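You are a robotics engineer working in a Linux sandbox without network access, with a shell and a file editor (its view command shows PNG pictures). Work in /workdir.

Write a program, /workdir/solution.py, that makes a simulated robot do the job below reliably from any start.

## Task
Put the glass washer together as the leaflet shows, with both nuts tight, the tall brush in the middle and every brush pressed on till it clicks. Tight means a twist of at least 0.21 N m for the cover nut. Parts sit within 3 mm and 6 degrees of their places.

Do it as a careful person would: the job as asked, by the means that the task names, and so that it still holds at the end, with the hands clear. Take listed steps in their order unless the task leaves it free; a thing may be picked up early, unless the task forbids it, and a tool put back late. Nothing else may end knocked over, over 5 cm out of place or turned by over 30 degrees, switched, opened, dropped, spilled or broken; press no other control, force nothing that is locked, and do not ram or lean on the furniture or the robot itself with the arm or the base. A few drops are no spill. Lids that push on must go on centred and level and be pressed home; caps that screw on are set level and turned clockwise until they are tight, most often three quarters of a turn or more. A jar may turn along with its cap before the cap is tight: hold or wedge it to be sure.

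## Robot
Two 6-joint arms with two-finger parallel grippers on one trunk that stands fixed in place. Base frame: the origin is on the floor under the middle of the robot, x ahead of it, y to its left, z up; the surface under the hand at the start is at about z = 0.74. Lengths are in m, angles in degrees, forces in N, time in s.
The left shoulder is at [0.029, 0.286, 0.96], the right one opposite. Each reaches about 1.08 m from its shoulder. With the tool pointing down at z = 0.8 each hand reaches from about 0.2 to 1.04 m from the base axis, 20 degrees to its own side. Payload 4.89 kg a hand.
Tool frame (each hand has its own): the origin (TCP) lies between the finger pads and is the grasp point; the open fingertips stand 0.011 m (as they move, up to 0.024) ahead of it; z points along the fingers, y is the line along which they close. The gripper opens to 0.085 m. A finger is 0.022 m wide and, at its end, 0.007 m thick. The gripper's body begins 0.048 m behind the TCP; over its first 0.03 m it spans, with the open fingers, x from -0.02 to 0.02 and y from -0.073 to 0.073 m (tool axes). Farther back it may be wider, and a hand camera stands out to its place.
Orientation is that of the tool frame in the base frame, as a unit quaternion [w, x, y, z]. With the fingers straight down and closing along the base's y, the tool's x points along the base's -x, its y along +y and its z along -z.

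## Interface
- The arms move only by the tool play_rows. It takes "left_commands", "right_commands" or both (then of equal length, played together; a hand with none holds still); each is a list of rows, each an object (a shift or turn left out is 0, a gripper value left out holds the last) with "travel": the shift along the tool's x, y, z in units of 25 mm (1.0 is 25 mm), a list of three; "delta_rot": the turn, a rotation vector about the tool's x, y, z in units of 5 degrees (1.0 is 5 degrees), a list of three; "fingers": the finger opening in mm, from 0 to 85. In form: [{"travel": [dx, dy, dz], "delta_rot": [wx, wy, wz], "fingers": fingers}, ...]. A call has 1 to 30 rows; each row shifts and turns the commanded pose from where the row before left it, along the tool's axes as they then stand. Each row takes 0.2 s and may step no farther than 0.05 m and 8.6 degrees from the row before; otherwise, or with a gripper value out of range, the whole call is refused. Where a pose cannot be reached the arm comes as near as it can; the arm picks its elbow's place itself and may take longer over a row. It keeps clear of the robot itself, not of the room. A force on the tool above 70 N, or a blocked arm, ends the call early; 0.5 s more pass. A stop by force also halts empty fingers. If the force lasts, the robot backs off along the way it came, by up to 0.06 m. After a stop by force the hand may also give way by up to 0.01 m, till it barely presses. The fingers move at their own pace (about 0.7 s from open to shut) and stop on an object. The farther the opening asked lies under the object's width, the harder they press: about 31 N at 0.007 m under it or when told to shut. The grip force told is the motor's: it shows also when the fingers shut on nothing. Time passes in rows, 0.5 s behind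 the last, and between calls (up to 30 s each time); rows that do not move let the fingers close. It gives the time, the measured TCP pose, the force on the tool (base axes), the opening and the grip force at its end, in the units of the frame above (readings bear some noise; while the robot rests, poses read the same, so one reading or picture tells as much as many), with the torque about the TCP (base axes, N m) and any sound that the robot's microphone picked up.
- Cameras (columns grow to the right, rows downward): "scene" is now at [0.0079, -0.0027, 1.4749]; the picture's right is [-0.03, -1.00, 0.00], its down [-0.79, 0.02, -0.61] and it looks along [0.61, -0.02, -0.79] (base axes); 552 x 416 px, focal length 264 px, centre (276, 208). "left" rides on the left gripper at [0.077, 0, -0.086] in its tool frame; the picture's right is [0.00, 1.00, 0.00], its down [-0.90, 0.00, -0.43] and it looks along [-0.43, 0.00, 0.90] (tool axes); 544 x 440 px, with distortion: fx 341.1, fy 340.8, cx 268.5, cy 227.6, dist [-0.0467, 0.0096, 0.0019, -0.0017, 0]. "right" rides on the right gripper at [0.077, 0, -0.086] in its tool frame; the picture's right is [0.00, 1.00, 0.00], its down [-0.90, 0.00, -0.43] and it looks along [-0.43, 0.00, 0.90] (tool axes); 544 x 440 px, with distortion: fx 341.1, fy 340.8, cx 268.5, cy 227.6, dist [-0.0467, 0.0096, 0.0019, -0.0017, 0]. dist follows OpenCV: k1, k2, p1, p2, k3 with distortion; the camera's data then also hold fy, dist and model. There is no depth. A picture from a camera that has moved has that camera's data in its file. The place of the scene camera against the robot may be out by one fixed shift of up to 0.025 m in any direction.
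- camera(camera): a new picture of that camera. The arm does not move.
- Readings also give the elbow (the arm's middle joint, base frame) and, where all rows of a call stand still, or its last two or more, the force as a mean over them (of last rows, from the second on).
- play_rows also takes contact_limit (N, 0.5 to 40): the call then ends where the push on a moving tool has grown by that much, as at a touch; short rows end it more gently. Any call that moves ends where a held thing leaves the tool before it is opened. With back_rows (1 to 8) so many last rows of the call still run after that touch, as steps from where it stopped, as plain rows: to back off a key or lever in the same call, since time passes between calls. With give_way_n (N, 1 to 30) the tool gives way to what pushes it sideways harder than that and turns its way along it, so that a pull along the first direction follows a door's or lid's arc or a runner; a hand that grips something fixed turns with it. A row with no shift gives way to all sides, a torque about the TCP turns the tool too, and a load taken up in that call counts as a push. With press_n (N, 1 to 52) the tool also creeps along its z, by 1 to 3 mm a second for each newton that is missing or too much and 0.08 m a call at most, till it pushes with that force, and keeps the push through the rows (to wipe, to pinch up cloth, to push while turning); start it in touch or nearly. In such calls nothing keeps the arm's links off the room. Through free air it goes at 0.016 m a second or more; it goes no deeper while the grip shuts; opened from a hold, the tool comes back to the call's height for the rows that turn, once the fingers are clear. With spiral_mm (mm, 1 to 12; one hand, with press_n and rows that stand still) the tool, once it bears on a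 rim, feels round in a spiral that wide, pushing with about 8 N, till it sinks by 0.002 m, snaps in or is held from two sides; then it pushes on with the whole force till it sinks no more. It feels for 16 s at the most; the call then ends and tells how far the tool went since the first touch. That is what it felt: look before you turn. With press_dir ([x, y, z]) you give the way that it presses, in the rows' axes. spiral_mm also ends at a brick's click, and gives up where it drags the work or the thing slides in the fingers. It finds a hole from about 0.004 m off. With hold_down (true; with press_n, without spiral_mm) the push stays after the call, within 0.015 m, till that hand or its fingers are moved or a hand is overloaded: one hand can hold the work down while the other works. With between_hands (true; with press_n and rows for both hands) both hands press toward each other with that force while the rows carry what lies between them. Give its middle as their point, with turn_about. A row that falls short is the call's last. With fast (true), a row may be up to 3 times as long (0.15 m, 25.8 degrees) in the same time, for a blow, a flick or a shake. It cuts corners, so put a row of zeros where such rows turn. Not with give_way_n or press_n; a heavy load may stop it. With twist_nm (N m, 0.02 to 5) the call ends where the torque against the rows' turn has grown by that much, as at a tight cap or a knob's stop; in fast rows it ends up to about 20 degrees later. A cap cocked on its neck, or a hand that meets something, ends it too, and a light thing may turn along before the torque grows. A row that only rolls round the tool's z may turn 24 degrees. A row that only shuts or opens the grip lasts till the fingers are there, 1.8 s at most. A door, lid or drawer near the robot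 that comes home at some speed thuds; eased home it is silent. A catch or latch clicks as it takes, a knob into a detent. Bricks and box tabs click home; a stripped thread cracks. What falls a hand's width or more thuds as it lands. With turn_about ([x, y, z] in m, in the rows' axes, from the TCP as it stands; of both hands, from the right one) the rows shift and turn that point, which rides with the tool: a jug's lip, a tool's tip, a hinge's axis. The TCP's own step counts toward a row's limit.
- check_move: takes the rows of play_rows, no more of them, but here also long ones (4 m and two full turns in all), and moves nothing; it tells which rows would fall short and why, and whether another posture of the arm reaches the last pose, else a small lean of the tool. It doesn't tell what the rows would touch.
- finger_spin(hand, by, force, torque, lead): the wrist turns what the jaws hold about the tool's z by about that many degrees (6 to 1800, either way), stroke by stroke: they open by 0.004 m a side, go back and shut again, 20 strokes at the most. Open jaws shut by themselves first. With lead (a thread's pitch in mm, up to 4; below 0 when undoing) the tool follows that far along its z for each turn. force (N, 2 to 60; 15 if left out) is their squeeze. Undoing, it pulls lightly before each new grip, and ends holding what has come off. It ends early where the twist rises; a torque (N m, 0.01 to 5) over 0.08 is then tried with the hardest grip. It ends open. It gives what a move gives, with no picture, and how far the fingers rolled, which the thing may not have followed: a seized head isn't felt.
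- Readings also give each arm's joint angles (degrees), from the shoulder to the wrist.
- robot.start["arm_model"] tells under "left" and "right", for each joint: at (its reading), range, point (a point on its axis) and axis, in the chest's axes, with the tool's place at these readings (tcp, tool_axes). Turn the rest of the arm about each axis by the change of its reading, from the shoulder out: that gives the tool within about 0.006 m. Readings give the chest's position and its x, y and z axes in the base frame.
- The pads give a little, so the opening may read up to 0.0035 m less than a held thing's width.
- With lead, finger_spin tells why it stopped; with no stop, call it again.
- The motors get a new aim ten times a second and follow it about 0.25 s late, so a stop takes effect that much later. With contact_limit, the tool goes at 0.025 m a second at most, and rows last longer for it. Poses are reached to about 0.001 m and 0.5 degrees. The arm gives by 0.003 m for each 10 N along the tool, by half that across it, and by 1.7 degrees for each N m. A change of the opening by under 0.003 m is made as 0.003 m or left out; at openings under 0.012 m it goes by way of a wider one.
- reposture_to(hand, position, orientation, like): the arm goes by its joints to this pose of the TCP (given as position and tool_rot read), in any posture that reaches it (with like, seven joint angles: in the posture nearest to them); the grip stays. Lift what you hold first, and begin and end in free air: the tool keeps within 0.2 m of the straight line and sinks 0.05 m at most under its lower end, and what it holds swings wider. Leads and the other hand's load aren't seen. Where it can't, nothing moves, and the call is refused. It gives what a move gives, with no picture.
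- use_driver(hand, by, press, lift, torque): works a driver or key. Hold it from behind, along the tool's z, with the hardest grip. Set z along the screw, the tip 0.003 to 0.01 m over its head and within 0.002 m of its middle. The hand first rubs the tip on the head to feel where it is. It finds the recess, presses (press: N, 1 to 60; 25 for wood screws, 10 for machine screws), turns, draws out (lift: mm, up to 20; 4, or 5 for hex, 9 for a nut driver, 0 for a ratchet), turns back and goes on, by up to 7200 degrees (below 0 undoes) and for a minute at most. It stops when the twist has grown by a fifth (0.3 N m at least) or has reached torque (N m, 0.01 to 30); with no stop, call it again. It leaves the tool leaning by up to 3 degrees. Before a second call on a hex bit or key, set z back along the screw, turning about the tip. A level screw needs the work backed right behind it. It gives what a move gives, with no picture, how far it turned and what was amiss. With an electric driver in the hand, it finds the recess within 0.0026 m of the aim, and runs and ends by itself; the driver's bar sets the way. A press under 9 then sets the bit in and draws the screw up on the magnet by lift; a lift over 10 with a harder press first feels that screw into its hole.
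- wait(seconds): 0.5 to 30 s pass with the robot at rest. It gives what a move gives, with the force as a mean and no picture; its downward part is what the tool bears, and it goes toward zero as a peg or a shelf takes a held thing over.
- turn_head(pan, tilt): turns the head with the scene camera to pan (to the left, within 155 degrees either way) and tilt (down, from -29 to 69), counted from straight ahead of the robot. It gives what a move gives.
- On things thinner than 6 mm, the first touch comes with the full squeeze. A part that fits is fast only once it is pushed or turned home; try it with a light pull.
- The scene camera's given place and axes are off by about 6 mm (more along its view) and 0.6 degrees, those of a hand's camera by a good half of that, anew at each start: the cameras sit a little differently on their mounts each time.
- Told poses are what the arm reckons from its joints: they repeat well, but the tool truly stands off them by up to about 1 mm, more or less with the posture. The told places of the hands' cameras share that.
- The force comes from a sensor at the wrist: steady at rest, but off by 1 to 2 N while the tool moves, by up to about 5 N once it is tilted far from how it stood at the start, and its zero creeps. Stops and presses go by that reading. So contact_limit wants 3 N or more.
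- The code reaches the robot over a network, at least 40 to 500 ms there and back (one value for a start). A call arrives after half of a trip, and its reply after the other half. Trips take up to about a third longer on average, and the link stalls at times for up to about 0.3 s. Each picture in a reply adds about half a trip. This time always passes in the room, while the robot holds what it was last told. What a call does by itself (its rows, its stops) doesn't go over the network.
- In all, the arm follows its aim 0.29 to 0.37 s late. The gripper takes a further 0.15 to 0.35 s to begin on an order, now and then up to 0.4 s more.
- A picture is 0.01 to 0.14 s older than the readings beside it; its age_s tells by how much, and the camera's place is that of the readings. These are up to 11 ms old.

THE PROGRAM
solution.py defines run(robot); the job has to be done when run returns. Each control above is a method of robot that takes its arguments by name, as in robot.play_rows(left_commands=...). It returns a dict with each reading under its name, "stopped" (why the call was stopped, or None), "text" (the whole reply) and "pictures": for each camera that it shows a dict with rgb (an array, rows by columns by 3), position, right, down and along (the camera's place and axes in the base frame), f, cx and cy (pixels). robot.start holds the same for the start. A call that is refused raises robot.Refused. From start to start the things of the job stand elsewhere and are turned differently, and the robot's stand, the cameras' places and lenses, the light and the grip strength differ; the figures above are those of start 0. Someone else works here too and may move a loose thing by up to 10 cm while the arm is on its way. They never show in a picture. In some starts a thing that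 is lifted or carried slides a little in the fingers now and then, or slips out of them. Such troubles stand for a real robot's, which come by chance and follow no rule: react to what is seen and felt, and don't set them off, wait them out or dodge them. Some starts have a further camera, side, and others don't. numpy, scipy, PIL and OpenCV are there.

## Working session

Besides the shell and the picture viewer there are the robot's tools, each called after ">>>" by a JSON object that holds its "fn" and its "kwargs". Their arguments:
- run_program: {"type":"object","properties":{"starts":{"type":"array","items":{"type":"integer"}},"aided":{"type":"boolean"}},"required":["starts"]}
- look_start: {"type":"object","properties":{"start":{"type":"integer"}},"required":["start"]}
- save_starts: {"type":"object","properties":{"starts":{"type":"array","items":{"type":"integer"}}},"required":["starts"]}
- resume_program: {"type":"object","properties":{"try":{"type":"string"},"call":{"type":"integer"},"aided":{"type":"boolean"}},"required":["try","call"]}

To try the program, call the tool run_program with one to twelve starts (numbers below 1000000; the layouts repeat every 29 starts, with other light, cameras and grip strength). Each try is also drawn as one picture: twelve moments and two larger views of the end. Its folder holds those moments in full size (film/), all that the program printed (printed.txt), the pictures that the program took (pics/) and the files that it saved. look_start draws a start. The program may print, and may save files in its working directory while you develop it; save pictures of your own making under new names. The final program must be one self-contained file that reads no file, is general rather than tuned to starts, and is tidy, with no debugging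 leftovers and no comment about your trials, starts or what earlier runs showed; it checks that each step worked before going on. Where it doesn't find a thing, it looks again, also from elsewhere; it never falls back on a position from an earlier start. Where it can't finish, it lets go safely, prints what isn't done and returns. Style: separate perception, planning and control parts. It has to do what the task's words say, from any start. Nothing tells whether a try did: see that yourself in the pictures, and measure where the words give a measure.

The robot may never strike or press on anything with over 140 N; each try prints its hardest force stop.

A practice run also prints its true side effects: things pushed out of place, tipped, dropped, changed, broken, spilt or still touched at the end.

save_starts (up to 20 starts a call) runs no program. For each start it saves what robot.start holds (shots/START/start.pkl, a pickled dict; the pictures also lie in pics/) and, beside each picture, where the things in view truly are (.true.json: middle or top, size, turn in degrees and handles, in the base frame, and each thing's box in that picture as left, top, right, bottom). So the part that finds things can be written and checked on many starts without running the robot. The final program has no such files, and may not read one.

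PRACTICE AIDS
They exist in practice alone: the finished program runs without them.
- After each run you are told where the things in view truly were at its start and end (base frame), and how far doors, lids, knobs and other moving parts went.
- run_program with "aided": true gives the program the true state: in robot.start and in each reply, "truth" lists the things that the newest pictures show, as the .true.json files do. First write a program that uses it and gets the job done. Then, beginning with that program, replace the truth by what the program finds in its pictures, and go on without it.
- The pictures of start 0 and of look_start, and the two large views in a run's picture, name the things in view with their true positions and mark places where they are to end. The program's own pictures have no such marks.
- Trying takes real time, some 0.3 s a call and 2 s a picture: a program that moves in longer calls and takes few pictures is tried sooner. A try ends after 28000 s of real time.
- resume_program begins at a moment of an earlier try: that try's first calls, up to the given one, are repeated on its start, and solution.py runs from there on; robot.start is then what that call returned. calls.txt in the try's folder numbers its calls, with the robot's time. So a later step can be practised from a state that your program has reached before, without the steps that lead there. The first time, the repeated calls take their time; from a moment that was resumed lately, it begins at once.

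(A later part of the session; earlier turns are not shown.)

```bash
cd /workdir && wc -l src/* && cat src/p0_head.py src/p1_geometry.py src/p1b_shapes.py 2>/dev/null || ls src
```

```text
   26 src/p0_head.py
  110 src/p1_geometry.py
  185 src/p1b_shapes.py
  295 src/p2_perception.py
  115 src/p2b_search.py
  382 src/p3_planning.py
  173 src/p4_control.py
  405 src/p5_job.py
 1691 total
"""Assembles the five-brush glass washer as its leaflet shows.

Order of work: five gears, the cover, both nuts, the tall brush, the four short brushes.
Everything is found with the two hand cameras. The file has these parts:

    geometry    poses, and the shapes of the parts and of the hand
    perception  pictures in, places of things out
    planning    which hand, which grip, which way
    control     the robot's calls
    job         the steps, their checks and their retries

Lengths are in metres, angles in degrees, forces in newtons.
"""
import re
from collections import Counter
from contextlib import suppress
from dataclasses import dataclass, field, replace
from functools import cache, cached_property
from itertools import product

import cv2
import numpy as np
from scipy import ndimage
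from scipy.spatial import ConvexHull, cKDTree
from scipy.spatial.transform import Rotation


# ======================================================================================
# Geometry
# ======================================================================================

SIDES = {"left": 1, "right": -1}
FINGERS_DOWN = np.diag([-1.0, 1.0, -1.0])
CAMERA_PLACE = np.array([0.077, 0.0, -0.086])    # in the tool's frame
CAMERA_AXIS = np.array([-0.431, 0.0, 0.902])
OPEN = 0.085


def turn(axis, degrees):
    """The rotation matrix about the axis "x", "y" or "z"."""
    c, s = np.cos(np.radians(degrees)), np.sin(np.radians(degrees))
    return np.array({"x": [[1, 0, 0], [0, c, -s], [0, s, c]],
                     "y": [[c, 0, s], [0, 1, 0], [-s, 0, c]],
                     "z": [[c, -s, 0], [s, c, 0], [0, 0, 1]]}[axis], dtype=float)


def swung(start, end):
    """The least rotation that turns one direction into another."""
    return Rotation.align_vectors([end], [start])[0].as_matrix()


def wrap(angle, period=360.0):
    return (angle + period / 2) % period - period / 2


def heading(vector):
    return float(np.degrees(np.arctan2(vector[1], vector[0])))


def unit(vector):
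    return np.asarray(vector, float) / np.linalg.norm(vector, axis=-1, keepdims=True)


@dataclass
class Frame:
    """A place and its axes (the columns of a matrix)."""
    origin: np.ndarray
    axes: np.ndarray = field(default_factory=lambda: np.eye(3))

    def __post_init__(self):
        self.origin = np.array(self.origin, float)

    def __call__(self, points):
        return np.asarray(points, float) @ self.axes.T + self.origin

    def __matmul__(self, other):
        return Frame(self(other.origin), self.axes @ other.axes)

    @property
    def inverse(self):
        return Frame(-self.origin @ self.axes, self.axes.T)

    @property
    def yaw(self):
        return heading(self.axes[:, 0])

    @property
    def tilt(self):
        return float(np.degrees(np.arccos(np.clip(self.axes[2, 2], -1, 1))))

    def nudged(self, step):
        """Shifted by step[:3] along its own axes and turned by the rotation vector step[3:]."""
        return self @ Frame(step[:3], Rotation.from_rotvec(step[3:]).as_matrix())


def upright(x, y, z, yaw=0.0):
    return Frame([x, y, z], turn("z", yaw))


def pose(position, yaw=0.0, pitch=0.0, roll=0.0):
    """A tool pose. All angles 0: fingers down, camera toward the robot. Yaw counts whole turns."""
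    return np.array([*position, yaw, pitch, roll], float)


def tool_frame(tool_pose):
    yaw, pitch, roll = tool_pose[3:]
    return Frame(tool_pose[:3], turn("z", yaw) @ turn("y", -pitch) @ turn("x", roll) @ FINGERS_DOWN)


def pose_of(frame, near_yaw):
    yaw, pitch, roll = Rotation.from_matrix(frame.axes @ FINGERS_DOWN).as_euler("ZYX", degrees=True)
    return pose(frame.origin, near_yaw + wrap(yaw - near_yaw), -pitch, roll)


def raised(tool_pose, height):
    return tool_pose + np.array([0, 0, height, 0, 0, 0])


def at_height(tool_pose, z):
    return raised(tool_pose, z - tool_pose[2])


def advanced(tool_pose, distance):
    """The pose moved along the fingers."""
    return pose(tool_frame(tool_pose)([0, 0, distance]), *tool_pose[3:])


def alike(poses, other):
    """Whether poses are much the same as the other one."""
    return np.linalg.norm((poses - other) / [0.04, 0.04, 0.04, 50, 10, 10], axis=-1) < 1


def viewing_pose(target, distance, yaw=0.0, pitch=0.0):
    """The tool pose at which the hand camera looks at the target from that distance."""
    axes = tool_frame(pose([0, 0, 0], yaw, pitch)).axes
    return pose(np.asarray(target) - axes @ (CAMERA_AXIS * distance + CAMERA_PLACE), yaw, pitch)


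# --------------------------------------------------------------------------------------
# Shapes. A part's frame has its origin under its middle and z pointing up through it.
# --------------------------------------------------------------------------------------

def circle(radius, z=0.0, centre=(0.0, 0.0), count=32):
    angles = np.linspace(0, 2 * np.pi, count, endpoint=False)
    return np.c_[centre[0] + radius * np.cos(angles), centre[1] + radius * np.sin(angles),
                 np.full(count, z)]


def revolved(*profile, centre=(0.0, 0.0)):
    """A convex solid from (radius, z) pairs."""
    return np.vstack([circle(radius, z, centre) for radius, z in profile])


def box(xs, ys, zs):
    return np.array(list(product(xs, ys, zs)), float)


def rounded_slab(half_width, radius, bottom, top, bevel):
    inner = half_width - radius
    ring = revolved((radius - bevel, bottom), (radius, bottom + bevel),
                    (radius, top - bevel), (radius - bevel, top))
    return ring + np.c_[np.where(ring[:, :2] >= 0, inner, -inner), np.zeros(len(ring))]


def surface_points(solids, spacing=0.004):
    """Points spread evenly over the surfaces of convex solids."""
    points = []
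    for solid in solids:
        for a, b, c in solid[ConvexHull(solid, qhull_options="QJ").simplices]:
            longest = np.linalg.norm([b - a, c - a, c - b], axis=1).max()
            u, v = np.meshgrid(*2 * [np.linspace(0, 1, int(longest / spacing) + 2)])
            keep = u + v <= 1 + 1e-9
            points.append(a + np.outer(u[keep], b - a) + np.outer(v[keep], c - a))
    points = np.vstack(points)
    return points[np.unique(np.round(points / spacing), axis=0, return_index=True)[1]]


@dataclass(eq=False)
class Shape:
    name: str
    paint: str
    solids: list                # convex pieces that make up the whole of it
    faces: list                 # convex pieces whose outline shows in its paint
    rough: float = 0.0          # how ragged that outline is
    holes: tuple = ()           # (x, y, radius), in the top of the first face
    screens: tuple = ()         # convex pieces that hide the outline

    @cached_property
    def points(self):
        return surface_points(self.solids)

    @cached_property
    def height(self):
        return max(solid[:, 2].max() for solid in self.solids)

    @property
    def round(self):
        return self.paint not in ("teal", "paper")


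@dataclass(eq=False)
class Thing:
    shape: Shape
    frame: Frame
    score: float = 0.0          # the share of its outline that the pictures bear out
    seen: float = 0.0           # how much outline they show, in whole outlines

    def shows(self, score, seen):
        return self.score > score and self.seen > seen

    @property
    def middle(self):
        return self.frame([0, 0, self.shape.height / 2])

    @property
    def lies(self):
        return abs(self.frame.tilt - 90) < 45

    @property
    def points(self):
        return self.frame(self.shape.points)

    @property
    def solids(self):
        return [self.frame(solid) for solid in self.shape.solids]


TABLE = 0.74
PINS = [(0.0, 0.0), *product((-0.0496, 0.0496), repeat=2)]
STUDS = [(-0.075, 0.0), (0.075, 0.0)]
BRUSH_RADIUS = 0.026


def gear_shape():
    solids = [revolved((0.0365, 0), (0.0365, 0.010)), revolved((0.009, 0.010), (0.009, 0.040)),
              revolved((0.0055, 0.040), (0.0055, 0.058))]
    return Shape("gear", "cream", solids, [circle(0.035, 0.010, count=48)], rough=0.002)


def cover_shape():
    plate = box((-0.09, 0.09), (-0.09, 0.09), (0, 0.005))
    ribs = [box((-0.02, 0.02), (y - 0.006, y + 0.006), (0.005, 0.026)) for y in (-0.07, 0.07)]
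    holes = [(*pin, 0.01025) for pin in PINS] + [(*stud, 0.005) for stud in STUDS]
    return Shape("cover", "teal", [plate, *ribs], [plate], holes=tuple(holes))


def nut_shape():
    body = revolved((0.0142, 0.004), (0.0142, 0.016), (0.0132, 0.017))
    return Shape("nut", "yellow", [body, revolved((0.009, 0), (0.009, 0.004))], [body], rough=0.0004)


def brush_shape(name, length):
    bristles = revolved((0.0255, 0.016), (0.0265, 0.020), (0.0265, length - 0.020),
                        (0.023, length - 0.008), (0.013, length))
    hub = [revolved((0.018, 0), (0.018, 0.004)), revolved((0.012, 0.004), (0.012, 0.016))]
    return Shape(name, "black", [bristles, *hub], [bristles, *hub], rough=0.0012)


def leaflet_shape():
    sheet = np.array([[x, y, z] for y in (-0.21, 0.21) for x, z in ((0, 0), (0.135, 0.265))])
    stand = np.vstack([sheet, [[0.193, -0.21, 0], [0.193, 0.21, 0]]])
    return Shape("leaflet", "paper", [stand], [sheet], rough=0.0025)


GEAR, COVER, NUT, LEAFLET = gear_shape(), cover_shape(), nut_shape(), leaflet_shape()
TALL_BRUSH, SHORT_BRUSH = brush_shape("tall brush", 0.155), brush_shape("short brush", 0.115)
BRUSHES = (TALL_BRUSH, SHORT_BRUSH)
LIFTED_GEAR = replace(GEAR, faces=[circle(0.0357, 0.0095, count=48)])   # the flanks of its teeth are lit


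@dataclass(eq=False)
class Seat:
    """Where a part belongs, in the base's frame."""
    shape: Shape
    name: str
    frame: Frame


SEATS = [*(Seat(GEAR, f"gear {n}", upright(*pin, 0.020)) for n, pin in enumerate(PINS, 1)),
         Seat(COVER, "the cover", upright(0, 0, 0.032)),
         *(Seat(NUT, f"nut {n}", upright(*stud, 0.036)) for n, stud in enumerate(STUDS, 1)),
         Seat(TALL_BRUSH, "the tall brush", upright(*PINS[0], 0.060)),
         *(Seat(SHORT_BRUSH, f"short brush {n}", upright(*pin, 0.060)) for n, pin in enumerate(PINS[1:], 1))]


@cache
def washer_shape(*seats):
    """The base with parts on these seats."""
    body = rounded_slab(0.095, 0.020, 0.006, 0.020, 0.0015)
    studs = [revolved((0.004, 0.020), (0.004, 0.053), centre=stud) for stud in STUDS]
    parts = [Thing(seat.shape, seat.frame) for seat in seats]
    plates = [part.solids[0] for part in parts if part.shape is COVER]
    screens = [solid for part in parts if part.shape is not COVER for solid in part.solids]
    solids = [body, *studs, *(solid for part in parts for solid in part.solids)]
    return Shape("washer", "teal", solids, [body, *plates], screens=tuple(screens))


def fingertip(gap):
    """How far the fingertips stand ahead of the tool's origin."""
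    return 0.024 - 0.013 * ((gap - 0.010) / 0.075) ** 2


def finger_solids(gap):
    inner, tip = gap / 2, fingertip(gap)
    pad = [(inner, tip), (inner + 0.008, tip), (inner + 0.015, tip - 0.022),
           (inner + 0.017, tip - 0.042), (inner, tip - 0.042)]
    links = [(inner, tip - 0.040), (inner + 0.030, tip - 0.043), (inner + 0.034, tip - 0.052),
             (0.071, -0.075), (0.071, -0.095), (0.010, -0.095)]
    return [np.array([[x, side * y, z] for y, z in section for x in (-half, half)])
            for side in (-1, 1) for section, half in ((pad, 0.011), (links, 0.015))]


PALM = box((-0.02, 0.02), (-0.04, 0.04), (-0.048, -0.115))
WRIST = [revolved((0.025, -0.08), (0.04, -0.11), (0.045, -0.30)),
         box((0.0, 0.105), (-0.024, 0.024), (-0.086, -0.14)),
         box((-0.066, 0.0), (-0.024, 0.024), (-0.091, -0.14))]


@cache
def hand_points(gap):
    return np.vstack([surface_points(finger_solids(gap)), surface_points([PALM, *WRIST], 0.010)])
```

```bash
cd /workdir && cat src/p2_perception.py
```

```text
# ======================================================================================
# Perception
# ======================================================================================

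# For each paint, in the order in which they are looked for: the mix of red, green and blue in which
# it stands out, and the least step in that mix, as a share of the brightness, that counts as its edge.
PAINTS = {"paper": ((0.0, 1.0, 0.0), 0.05), "teal": ((-1.0, 0.5, 0.5), 0.12), "black": ((0.0, -0.5, -0.5), 0.25),
          "cream": ((0.0, 1.0, 0.0), 0.05), "yellow": ((0.5, 0.5, -1.0), 0.10)}
EDGE_STEP = 0.0046      # outlines are sampled at the pitch of the gears' teeth


def told_camera(picture):
    u, _, vt = np.linalg.svd(np.array([picture["right"], picture["down"], picture["along"]]).T)
    return Frame(picture["position"], u @ vt)


class Mount:
    """What is learnt about one hand camera: how it sits on the hand, and its colour cast."""

    def __init__(self, picture, tool):
        self.on_tool = tool.inverse @ told_camera(picture)
        self.error = np.zeros(6)
        self.white = np.ones(3)

    def balance(self, views):
        """Takes the commonest near-grey colour in the views, the table's, for grey."""
        pixels = np.vstack([cv2.blur(v.rgb, (5, 5))[~v.hidden][::7] for v in views]).astype(float)
        pixels = pixels[(pixels.min(axis=1) > 70) & (pixels.max(axis=1) < 245)]
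        tints = np.log(pixels / pixels[:, 1:2])
        grey = np.zeros(3)
        for width in (0.3, 0.12, 0.06):
            near = np.abs(tints - grey).max(axis=1) < width
            grey = np.median(tints[near], axis=0) if near.any() else grey
        self.white = np.exp(grey)


@dataclass
class Edges:
    """Points on a thing's outline, in its frame, and where a picture shows them."""
    points: np.ndarray
    normals: np.ndarray
    pixels: np.ndarray
    slack: np.ndarray           # in pixels: how closely the two can be expected to agree
    found: np.ndarray
    seen: float


class View:
    """One picture from a hand camera."""

    def __init__(self, picture, mount, gap):
        self.rgb, self.mount, self.gap = np.asarray(picture["rgb"]), mount, gap
        self.told = told_camera(picture)
        self.focal = np.array([picture["f"], picture["fy"]])
        self.centre = np.array([picture["cx"], picture["cy"]])
        self.distortion = picture["dist"]

    @property
    def camera(self):
        return self.told.nudged(self.mount.error)

    @property
    def tool(self):
        return self.told @ self.mount.on_tool.inverse

    def project(self, points, camera=None):
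        """Pixels and depths."""
        local = (camera or self.camera).inverse(points)
        depth = np.maximum(local[..., 2], 0.01)
        x, y = np.clip(np.moveaxis(local[..., :2], -1, 0) / depth, -3, 3)
        k1, k2, p1, p2, k3 = self.distortion
        r2 = np.minimum(x * x + y * y, 2.0)
        gain = 1 + r2 * (k1 + r2 * (k2 + r2 * k3))
        bent = np.stack([x * gain + 2 * p1 * x * y + p2 * (r2 + 2 * x * x),
                         y * gain + 2 * p2 * x * y + p1 * (r2 + 2 * y * y)], axis=-1)
        return bent * self.focal + self.centre, depth

    def silhouette(self, solids, margin=0):
        mask = np.zeros(self.rgb.shape[:2], np.uint8)
        camera = self.camera
        for solid in solids:
            pixels, depth = self.project(solid, camera)
            if depth.max() > 0.01:
                hull = cv2.convexHull(np.round(pixels).astype(np.int32))
                cv2.fillConvexPoly(mask, hull, 1)
                cv2.polylines(mask, [hull], True, 1, 2 * margin + 1)
        return mask > 0

    @cached_property
    def hidden(self):
        """Where the picture tells nothing: behind the fingers, and where it is washed out."""
        fingers = self.silhouette([self.tool(solid) for solid in [*finger_solids(self.gap), PALM]], 5)
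        return fingers | ndimage.minimum_filter(self.rgb.min(axis=2) > 245, 9)

    @staticmethod
    def sample(image, pixels, outside=0):
        maps = np.ascontiguousarray(pixels, np.float32).reshape(len(pixels), -1, 2)
        values = cv2.remap(image.astype(np.float32, copy=False), maps, None, cv2.INTER_LINEAR,
                           borderValue=(outside,) * 4)
        return values.reshape(pixels.shape[:-1] + image.shape[2:])

    @cached_property
    def colours(self):
        return (self.rgb / self.mount.white).astype(np.float32)

    @cached_property
    def painted(self):
        """For each paint, the pixels that have it."""
        red, green, blue = np.moveaxis(cv2.GaussianBlur(self.colours, (0, 0), 1.0) + 4, -1, 0)
        grey = (np.abs(red / green - 1) < 0.06) & (np.abs(blue / green - 1) < 0.06)
        plain = ndimage.minimum_filter(green, 21) > 0.8 * ndimage.maximum_filter(green, 21)
        table = self._level(green, grey & plain & ~self.hidden & (green > 0.35 * np.percentile(green, 75)))
        warmth = 1 - 2 * blue / (red + green)
        lightness = np.where(red > table, red / table + 2 * np.maximum(warmth, 0), 0)
        return {"paper": (lightness > 1.27) & (warmth < 0.3),
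                "teal": (red < 0.76 * green) & (green > 0.25 * table),
                "black": green + blue < 0.9 * table,
                "cream": (lightness > 1.13) & (warmth < 0.24),
                "yellow": (warmth > 0.24) & (green - blue > 0.22 * table)}

    @staticmethod
    def _level(brightness, chosen):
        """The brightness of the chosen pixels, spread smoothly over the whole picture."""
        def spread(values, width):
            coarse = cv2.resize(values.astype(np.float32), None, fx=1 / 8, fy=1 / 8,
                                interpolation=cv2.INTER_AREA)
            return cv2.GaussianBlur(coarse, (0, 0), width) + 0.02 * cv2.GaussianBlur(coarse, (0, 0), 4 * width)
        level = (spread(brightness * chosen, 3) + 1e-6 * np.median(brightness)) / (spread(chosen, 3) + 1e-6)
        return cv2.resize(level, brightness.shape[::-1])

    def _loops(self, thing):
        """The thing's outlines as closed lines in its frame; 1 for an outer one, -1 for a hole."""
        for face in thing.shape.faces:
            local = (self.camera.inverse @ thing.frame)(face)
            flat = (1000 * local[:, :2] / np.maximum(local[:, 2:], 0.01)).astype(np.float32)
            yield face[cv2.convexHull(flat, returnPoints=False).ravel()], 1, face
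        for x, y, radius in thing.shape.holes:
            face = thing.shape.faces[0]
            yield circle(radius, face[:, 2].max(), (x, y)), -1, face

    def _outline(self, thing, covered):
        """The outline points that can show, the outward normals there, and their share of all."""
        points, normals, spans, total = [], [], [], 0
        for loop, sign, face in self._loops(thing):
            loop = np.vstack([loop, loop[:1]])
            pixels, depth = self.project(thing.frame(loop))
            lengths = np.linalg.norm(np.diff(pixels, axis=0), axis=1) * depth[1:] / self.focal[0]
            along = np.r_[0, np.cumsum(lengths)]
            marks = np.linspace(0, along[-1], 2 * int(np.clip(along[-1] / EDGE_STEP, 16, 200)) + 1)
            samples = np.stack([np.interp(marks, along, loop[:, k]) for k in range(3)], axis=1)
            shown = self.project(thing.frame(samples))[0]
            span = np.diff(shown[::2], axis=0)
            normal = unit(span[:, ::-1] * [1, -1] + 1e-9)
            normal *= sign * np.sign(np.sum(normal * (shown[1::2] - shown.mean(axis=0))))
            others = [thing.frame(other) for other in [*thing.shape.faces, *thing.shape.screens] if other is not face]
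            probes = shown[1::2, None] + normal[:, None] * np.array([[-2.0], [3.0]])
            free = self.sample(covered | self.silhouette(others), probes, outside=1).max(axis=1) == 0
            points.append(samples[1::2][free]), normals.append(normal[free]), spans.append(span[free])
            total += len(free)
        points = np.vstack(points)
        return points, np.vstack(normals), np.vstack(spans), len(points) / total

    def edges(self, thing, reach, covered):
        """Looks for the thing's edges within that reach of where they are expected."""
        points, normals, spans, seen = self._outline(thing, covered)
        if len(points) < 3:
            return None
        pixels, depth = self.project(thing.frame(points))
        scale = self.focal[0] / np.median(depth)
        blur = np.hypot(0.8, thing.shape.rough * scale)
        reach = max(reach * scale, 2.0)
        offsets = np.arange(-np.ceil(reach + 3 * blur), np.ceil(reach + 3 * blur) + 0.1, 0.5)
        grid = (pixels[:, None, None] + normals[:, None, None] * offsets[:, None, None]
                + spans[:, None, None] * np.linspace(-0.4, 0.4, 5)[:, None])
        colours = self.sample(self.colours, np.clip(grid, 0, np.array(self.rgb.shape[1::-1]) - 1)).mean(axis=2)
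        mix, least = PAINTS[thing.shape.paint]
        drop = -ndimage.gaussian_filter1d(colours @ mix, 2 * blur, order=1, mode="nearest") * 5 * blur
        blocked = ndimage.maximum_filter1d(self.sample(covered, grid[:, :, 2], outside=1), 5) > 0
        peaks = (drop == ndimage.maximum_filter1d(drop, 3)) & ~blocked & (np.abs(offsets) <= reach)
        best = np.argmax(peaks * drop * np.exp(-0.5 * (offsets / reach) ** 2), axis=1).clip(1, len(offsets) - 2)
        rows = np.arange(len(best))
        before, top, after = (drop[rows, best + k] for k in (-1, 0, 1))
        shift = offsets[best] + 0.25 * (after - before) / np.maximum(2 * top - before - after, 1e-6)
        brightness = ndimage.maximum_filter1d(colours[..., 1], int(8 * blur))[rows, best]
        found = peaks[rows, best] & (top > least * (brightness + 10))
        slack = np.full(len(points), np.hypot(0.5, 0.35 * thing.shape.rough * scale))
        return Edges(points, normals, pixels + normals * (shift * found)[:, None], slack, found, seen)


def misfit(view, edges, frame, camera=None):
    """How far the outline lies from the edges in the picture, in units of their slack."""
    pixels = view.project(frame(edges.points), camera)[0]
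    return (np.sum((pixels - edges.pixels) * edges.normals, axis=1) / edges.slack)[edges.found]


def robust_step(residuals, start, spread, tolerance):
    """Parameters that make the residuals small, each held toward 0 within its spread."""
    spread = np.asarray(spread, float)
    free = np.flatnonzero(spread)
    here = residuals(start)
    slopes = np.stack([(residuals(start + 1e-5 * np.eye(len(start))[k]) - here) / 1e-5 * spread[k]
                       for k in free], axis=1)
    step = np.zeros(len(free))
    for width in tolerance * np.array([4, 3, 2, 1.5, 1, 1]):
        weighted = slopes.T / (1 + ((here + slopes @ step) / width) ** 2)
        step = -np.linalg.solve(weighted @ slopes + np.eye(len(free)), weighted @ here + start[free] / spread[free])
    result = start.copy()
    result[free] += step * spread[free]
    return result


ON_TABLE = (0.02, 0.02, 0, 0, 0, 0.2)       # how a thing may move: shifts, then turns in radians
NEAR = 0.003


def settle(guess, views, covered, spread, about, reach):
    """The thing moved, in the axes of the frame `about`, till its outline matches edges within that reach."""
    relative = about.inverse @ guess.frame
    change, thing = np.zeros(6), Thing(guess.shape, guess.frame)
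    for span in (reach, reach / 2, reach / 4, 0.002):
        looks = [(view, view.edges(thing, max(span, 0.002), mask)) for view, mask in zip(views, covered)]
        looks = [(view, edges) for view, edges in looks if edges is not None]
        if sum(edges.found.sum() for _, edges in looks) < 6:
            return Thing(guess.shape, guess.frame, 0.0, sum(edges.seen for _, edges in looks))

        def residuals(trial):
            return np.concatenate([misfit(view, edges, about.nudged(trial) @ relative) for view, edges in looks])
        change = robust_step(residuals, change, spread, max(1.0, span / NEAR))
        thing.frame = about.nudged(change) @ relative
    thing.score = np.sum(np.abs(residuals(change)) < 3.5) / sum(len(edges.points) for _, edges in looks)
    thing.seen = sum(edges.seen for _, edges in looks)
    return thing


def fit(guess, views, others=(), spread=ON_TABLE, about=None, reach=0.012):
    """The thing as the views show it. Edges near the guess are tried first: a far one may be another's."""
    if about is None and guess.shape.round and abs(guess.frame.axes[2, 2]) > 0.9:
        spread = (*spread[:5], 0)
    solids = [solid for other in others for solid in other.solids]
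    covered = [view.hidden | view.silhouette(solids, 1) for view in views]
    about = about or Frame(guess.middle)
    near = settle(guess, views, covered, spread, about, NEAR)
    if near.score > 0.9 or reach <= NEAR:
        return near
    return max(near, settle(guess, views, covered, spread, about, reach), key=lambda thing: thing.score)


def fit_washer(guess, view, others):
    """The cover has some play, so the outline of the base itself has the last word."""
    whole, shape = fit(guess, [view], others), guess.shape
    bare = replace(shape, faces=shape.faces[:1], screens=(*shape.screens, *shape.faces[1:]))
    base = fit(Thing(bare, whole.frame), [view], others, (0.001, 0.001, 0, 0, 0, 0.005), reach=NEAR)
    return replace(whole, frame=base.frame)


def fit_load(load, view, play):
    """The thing in the fingers, in the tool's frame. A brush may have swung about the line between the pads."""
    shape = LIFTED_GEAR if load.shape is GEAR else load.shape
    fits = []
    for swing in (0, -12, 12, -24, 24, -36, 36, -48, 48) if load.shape in BRUSHES else [0]:
        guess = Thing(shape, view.tool @ Frame([0, 0, 0], turn("y", swing)) @ load.frame)
        fits.append((fit(guess, [view], spread=play, about=view.tool), 0.15 if swing else 0.0))
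    best = max(fits, key=lambda pair: pair[0].score - pair[1])[0]
    return replace(best, shape=load.shape, frame=view.tool.inverse @ best.frame)


def calibrate(mount, base, views):
    """Finds how the camera sits on its hand, and the base, from views of the base near, far and all round."""
    spread = [0.02, 0.02, 0, 0, 0, 0.1, 0.004, 0.004, 0.004, 0.01, 0.01, 0.01]
    change = np.r_[np.zeros(6), mount.error]
    for reach in (0.012, 0.006, 0.003, 0.002, 0.002):
        thing = Thing(base.shape, base.frame.nudged(change[:6]))
        looks = [(view, view.edges(thing, reach, view.hidden)) for view in views]

        def residuals(trial):
            return np.concatenate([misfit(view, edges, base.frame.nudged(trial[:6]), view.told.nudged(trial[6:]))
                                   for view, edges in looks if edges is not None])
        change = robust_step(residuals, change, spread, max(1.0, reach / NEAR))
        mount.error = change[6:]
    return Thing(base.shape, base.frame.nudged(change[:6]))


def turn_to_studs(base, views):
    """The turn, none or a quarter, that lays the base's x through its studs. Its outline does not tell."""
    def steel_share(quarter):
        tips = (base.frame @ quarter)([[x, y, z] for x, y in STUDS for z in (0.049, 0.051, 0.053)])
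        votes = []
        for view in views:
            pixels = view.project(tips)[0]
            on_base = view.silhouette(base.solids[:1]) & ~view.hidden
            votes += list(view.sample(view.painted["teal"], pixels)[view.sample(on_base, pixels) == 1] < 0.5)
        return np.mean(votes) if votes else 0.5
    return max((upright(0, 0, 0), upright(0, 0, 0, 90)), key=steel_share)
```

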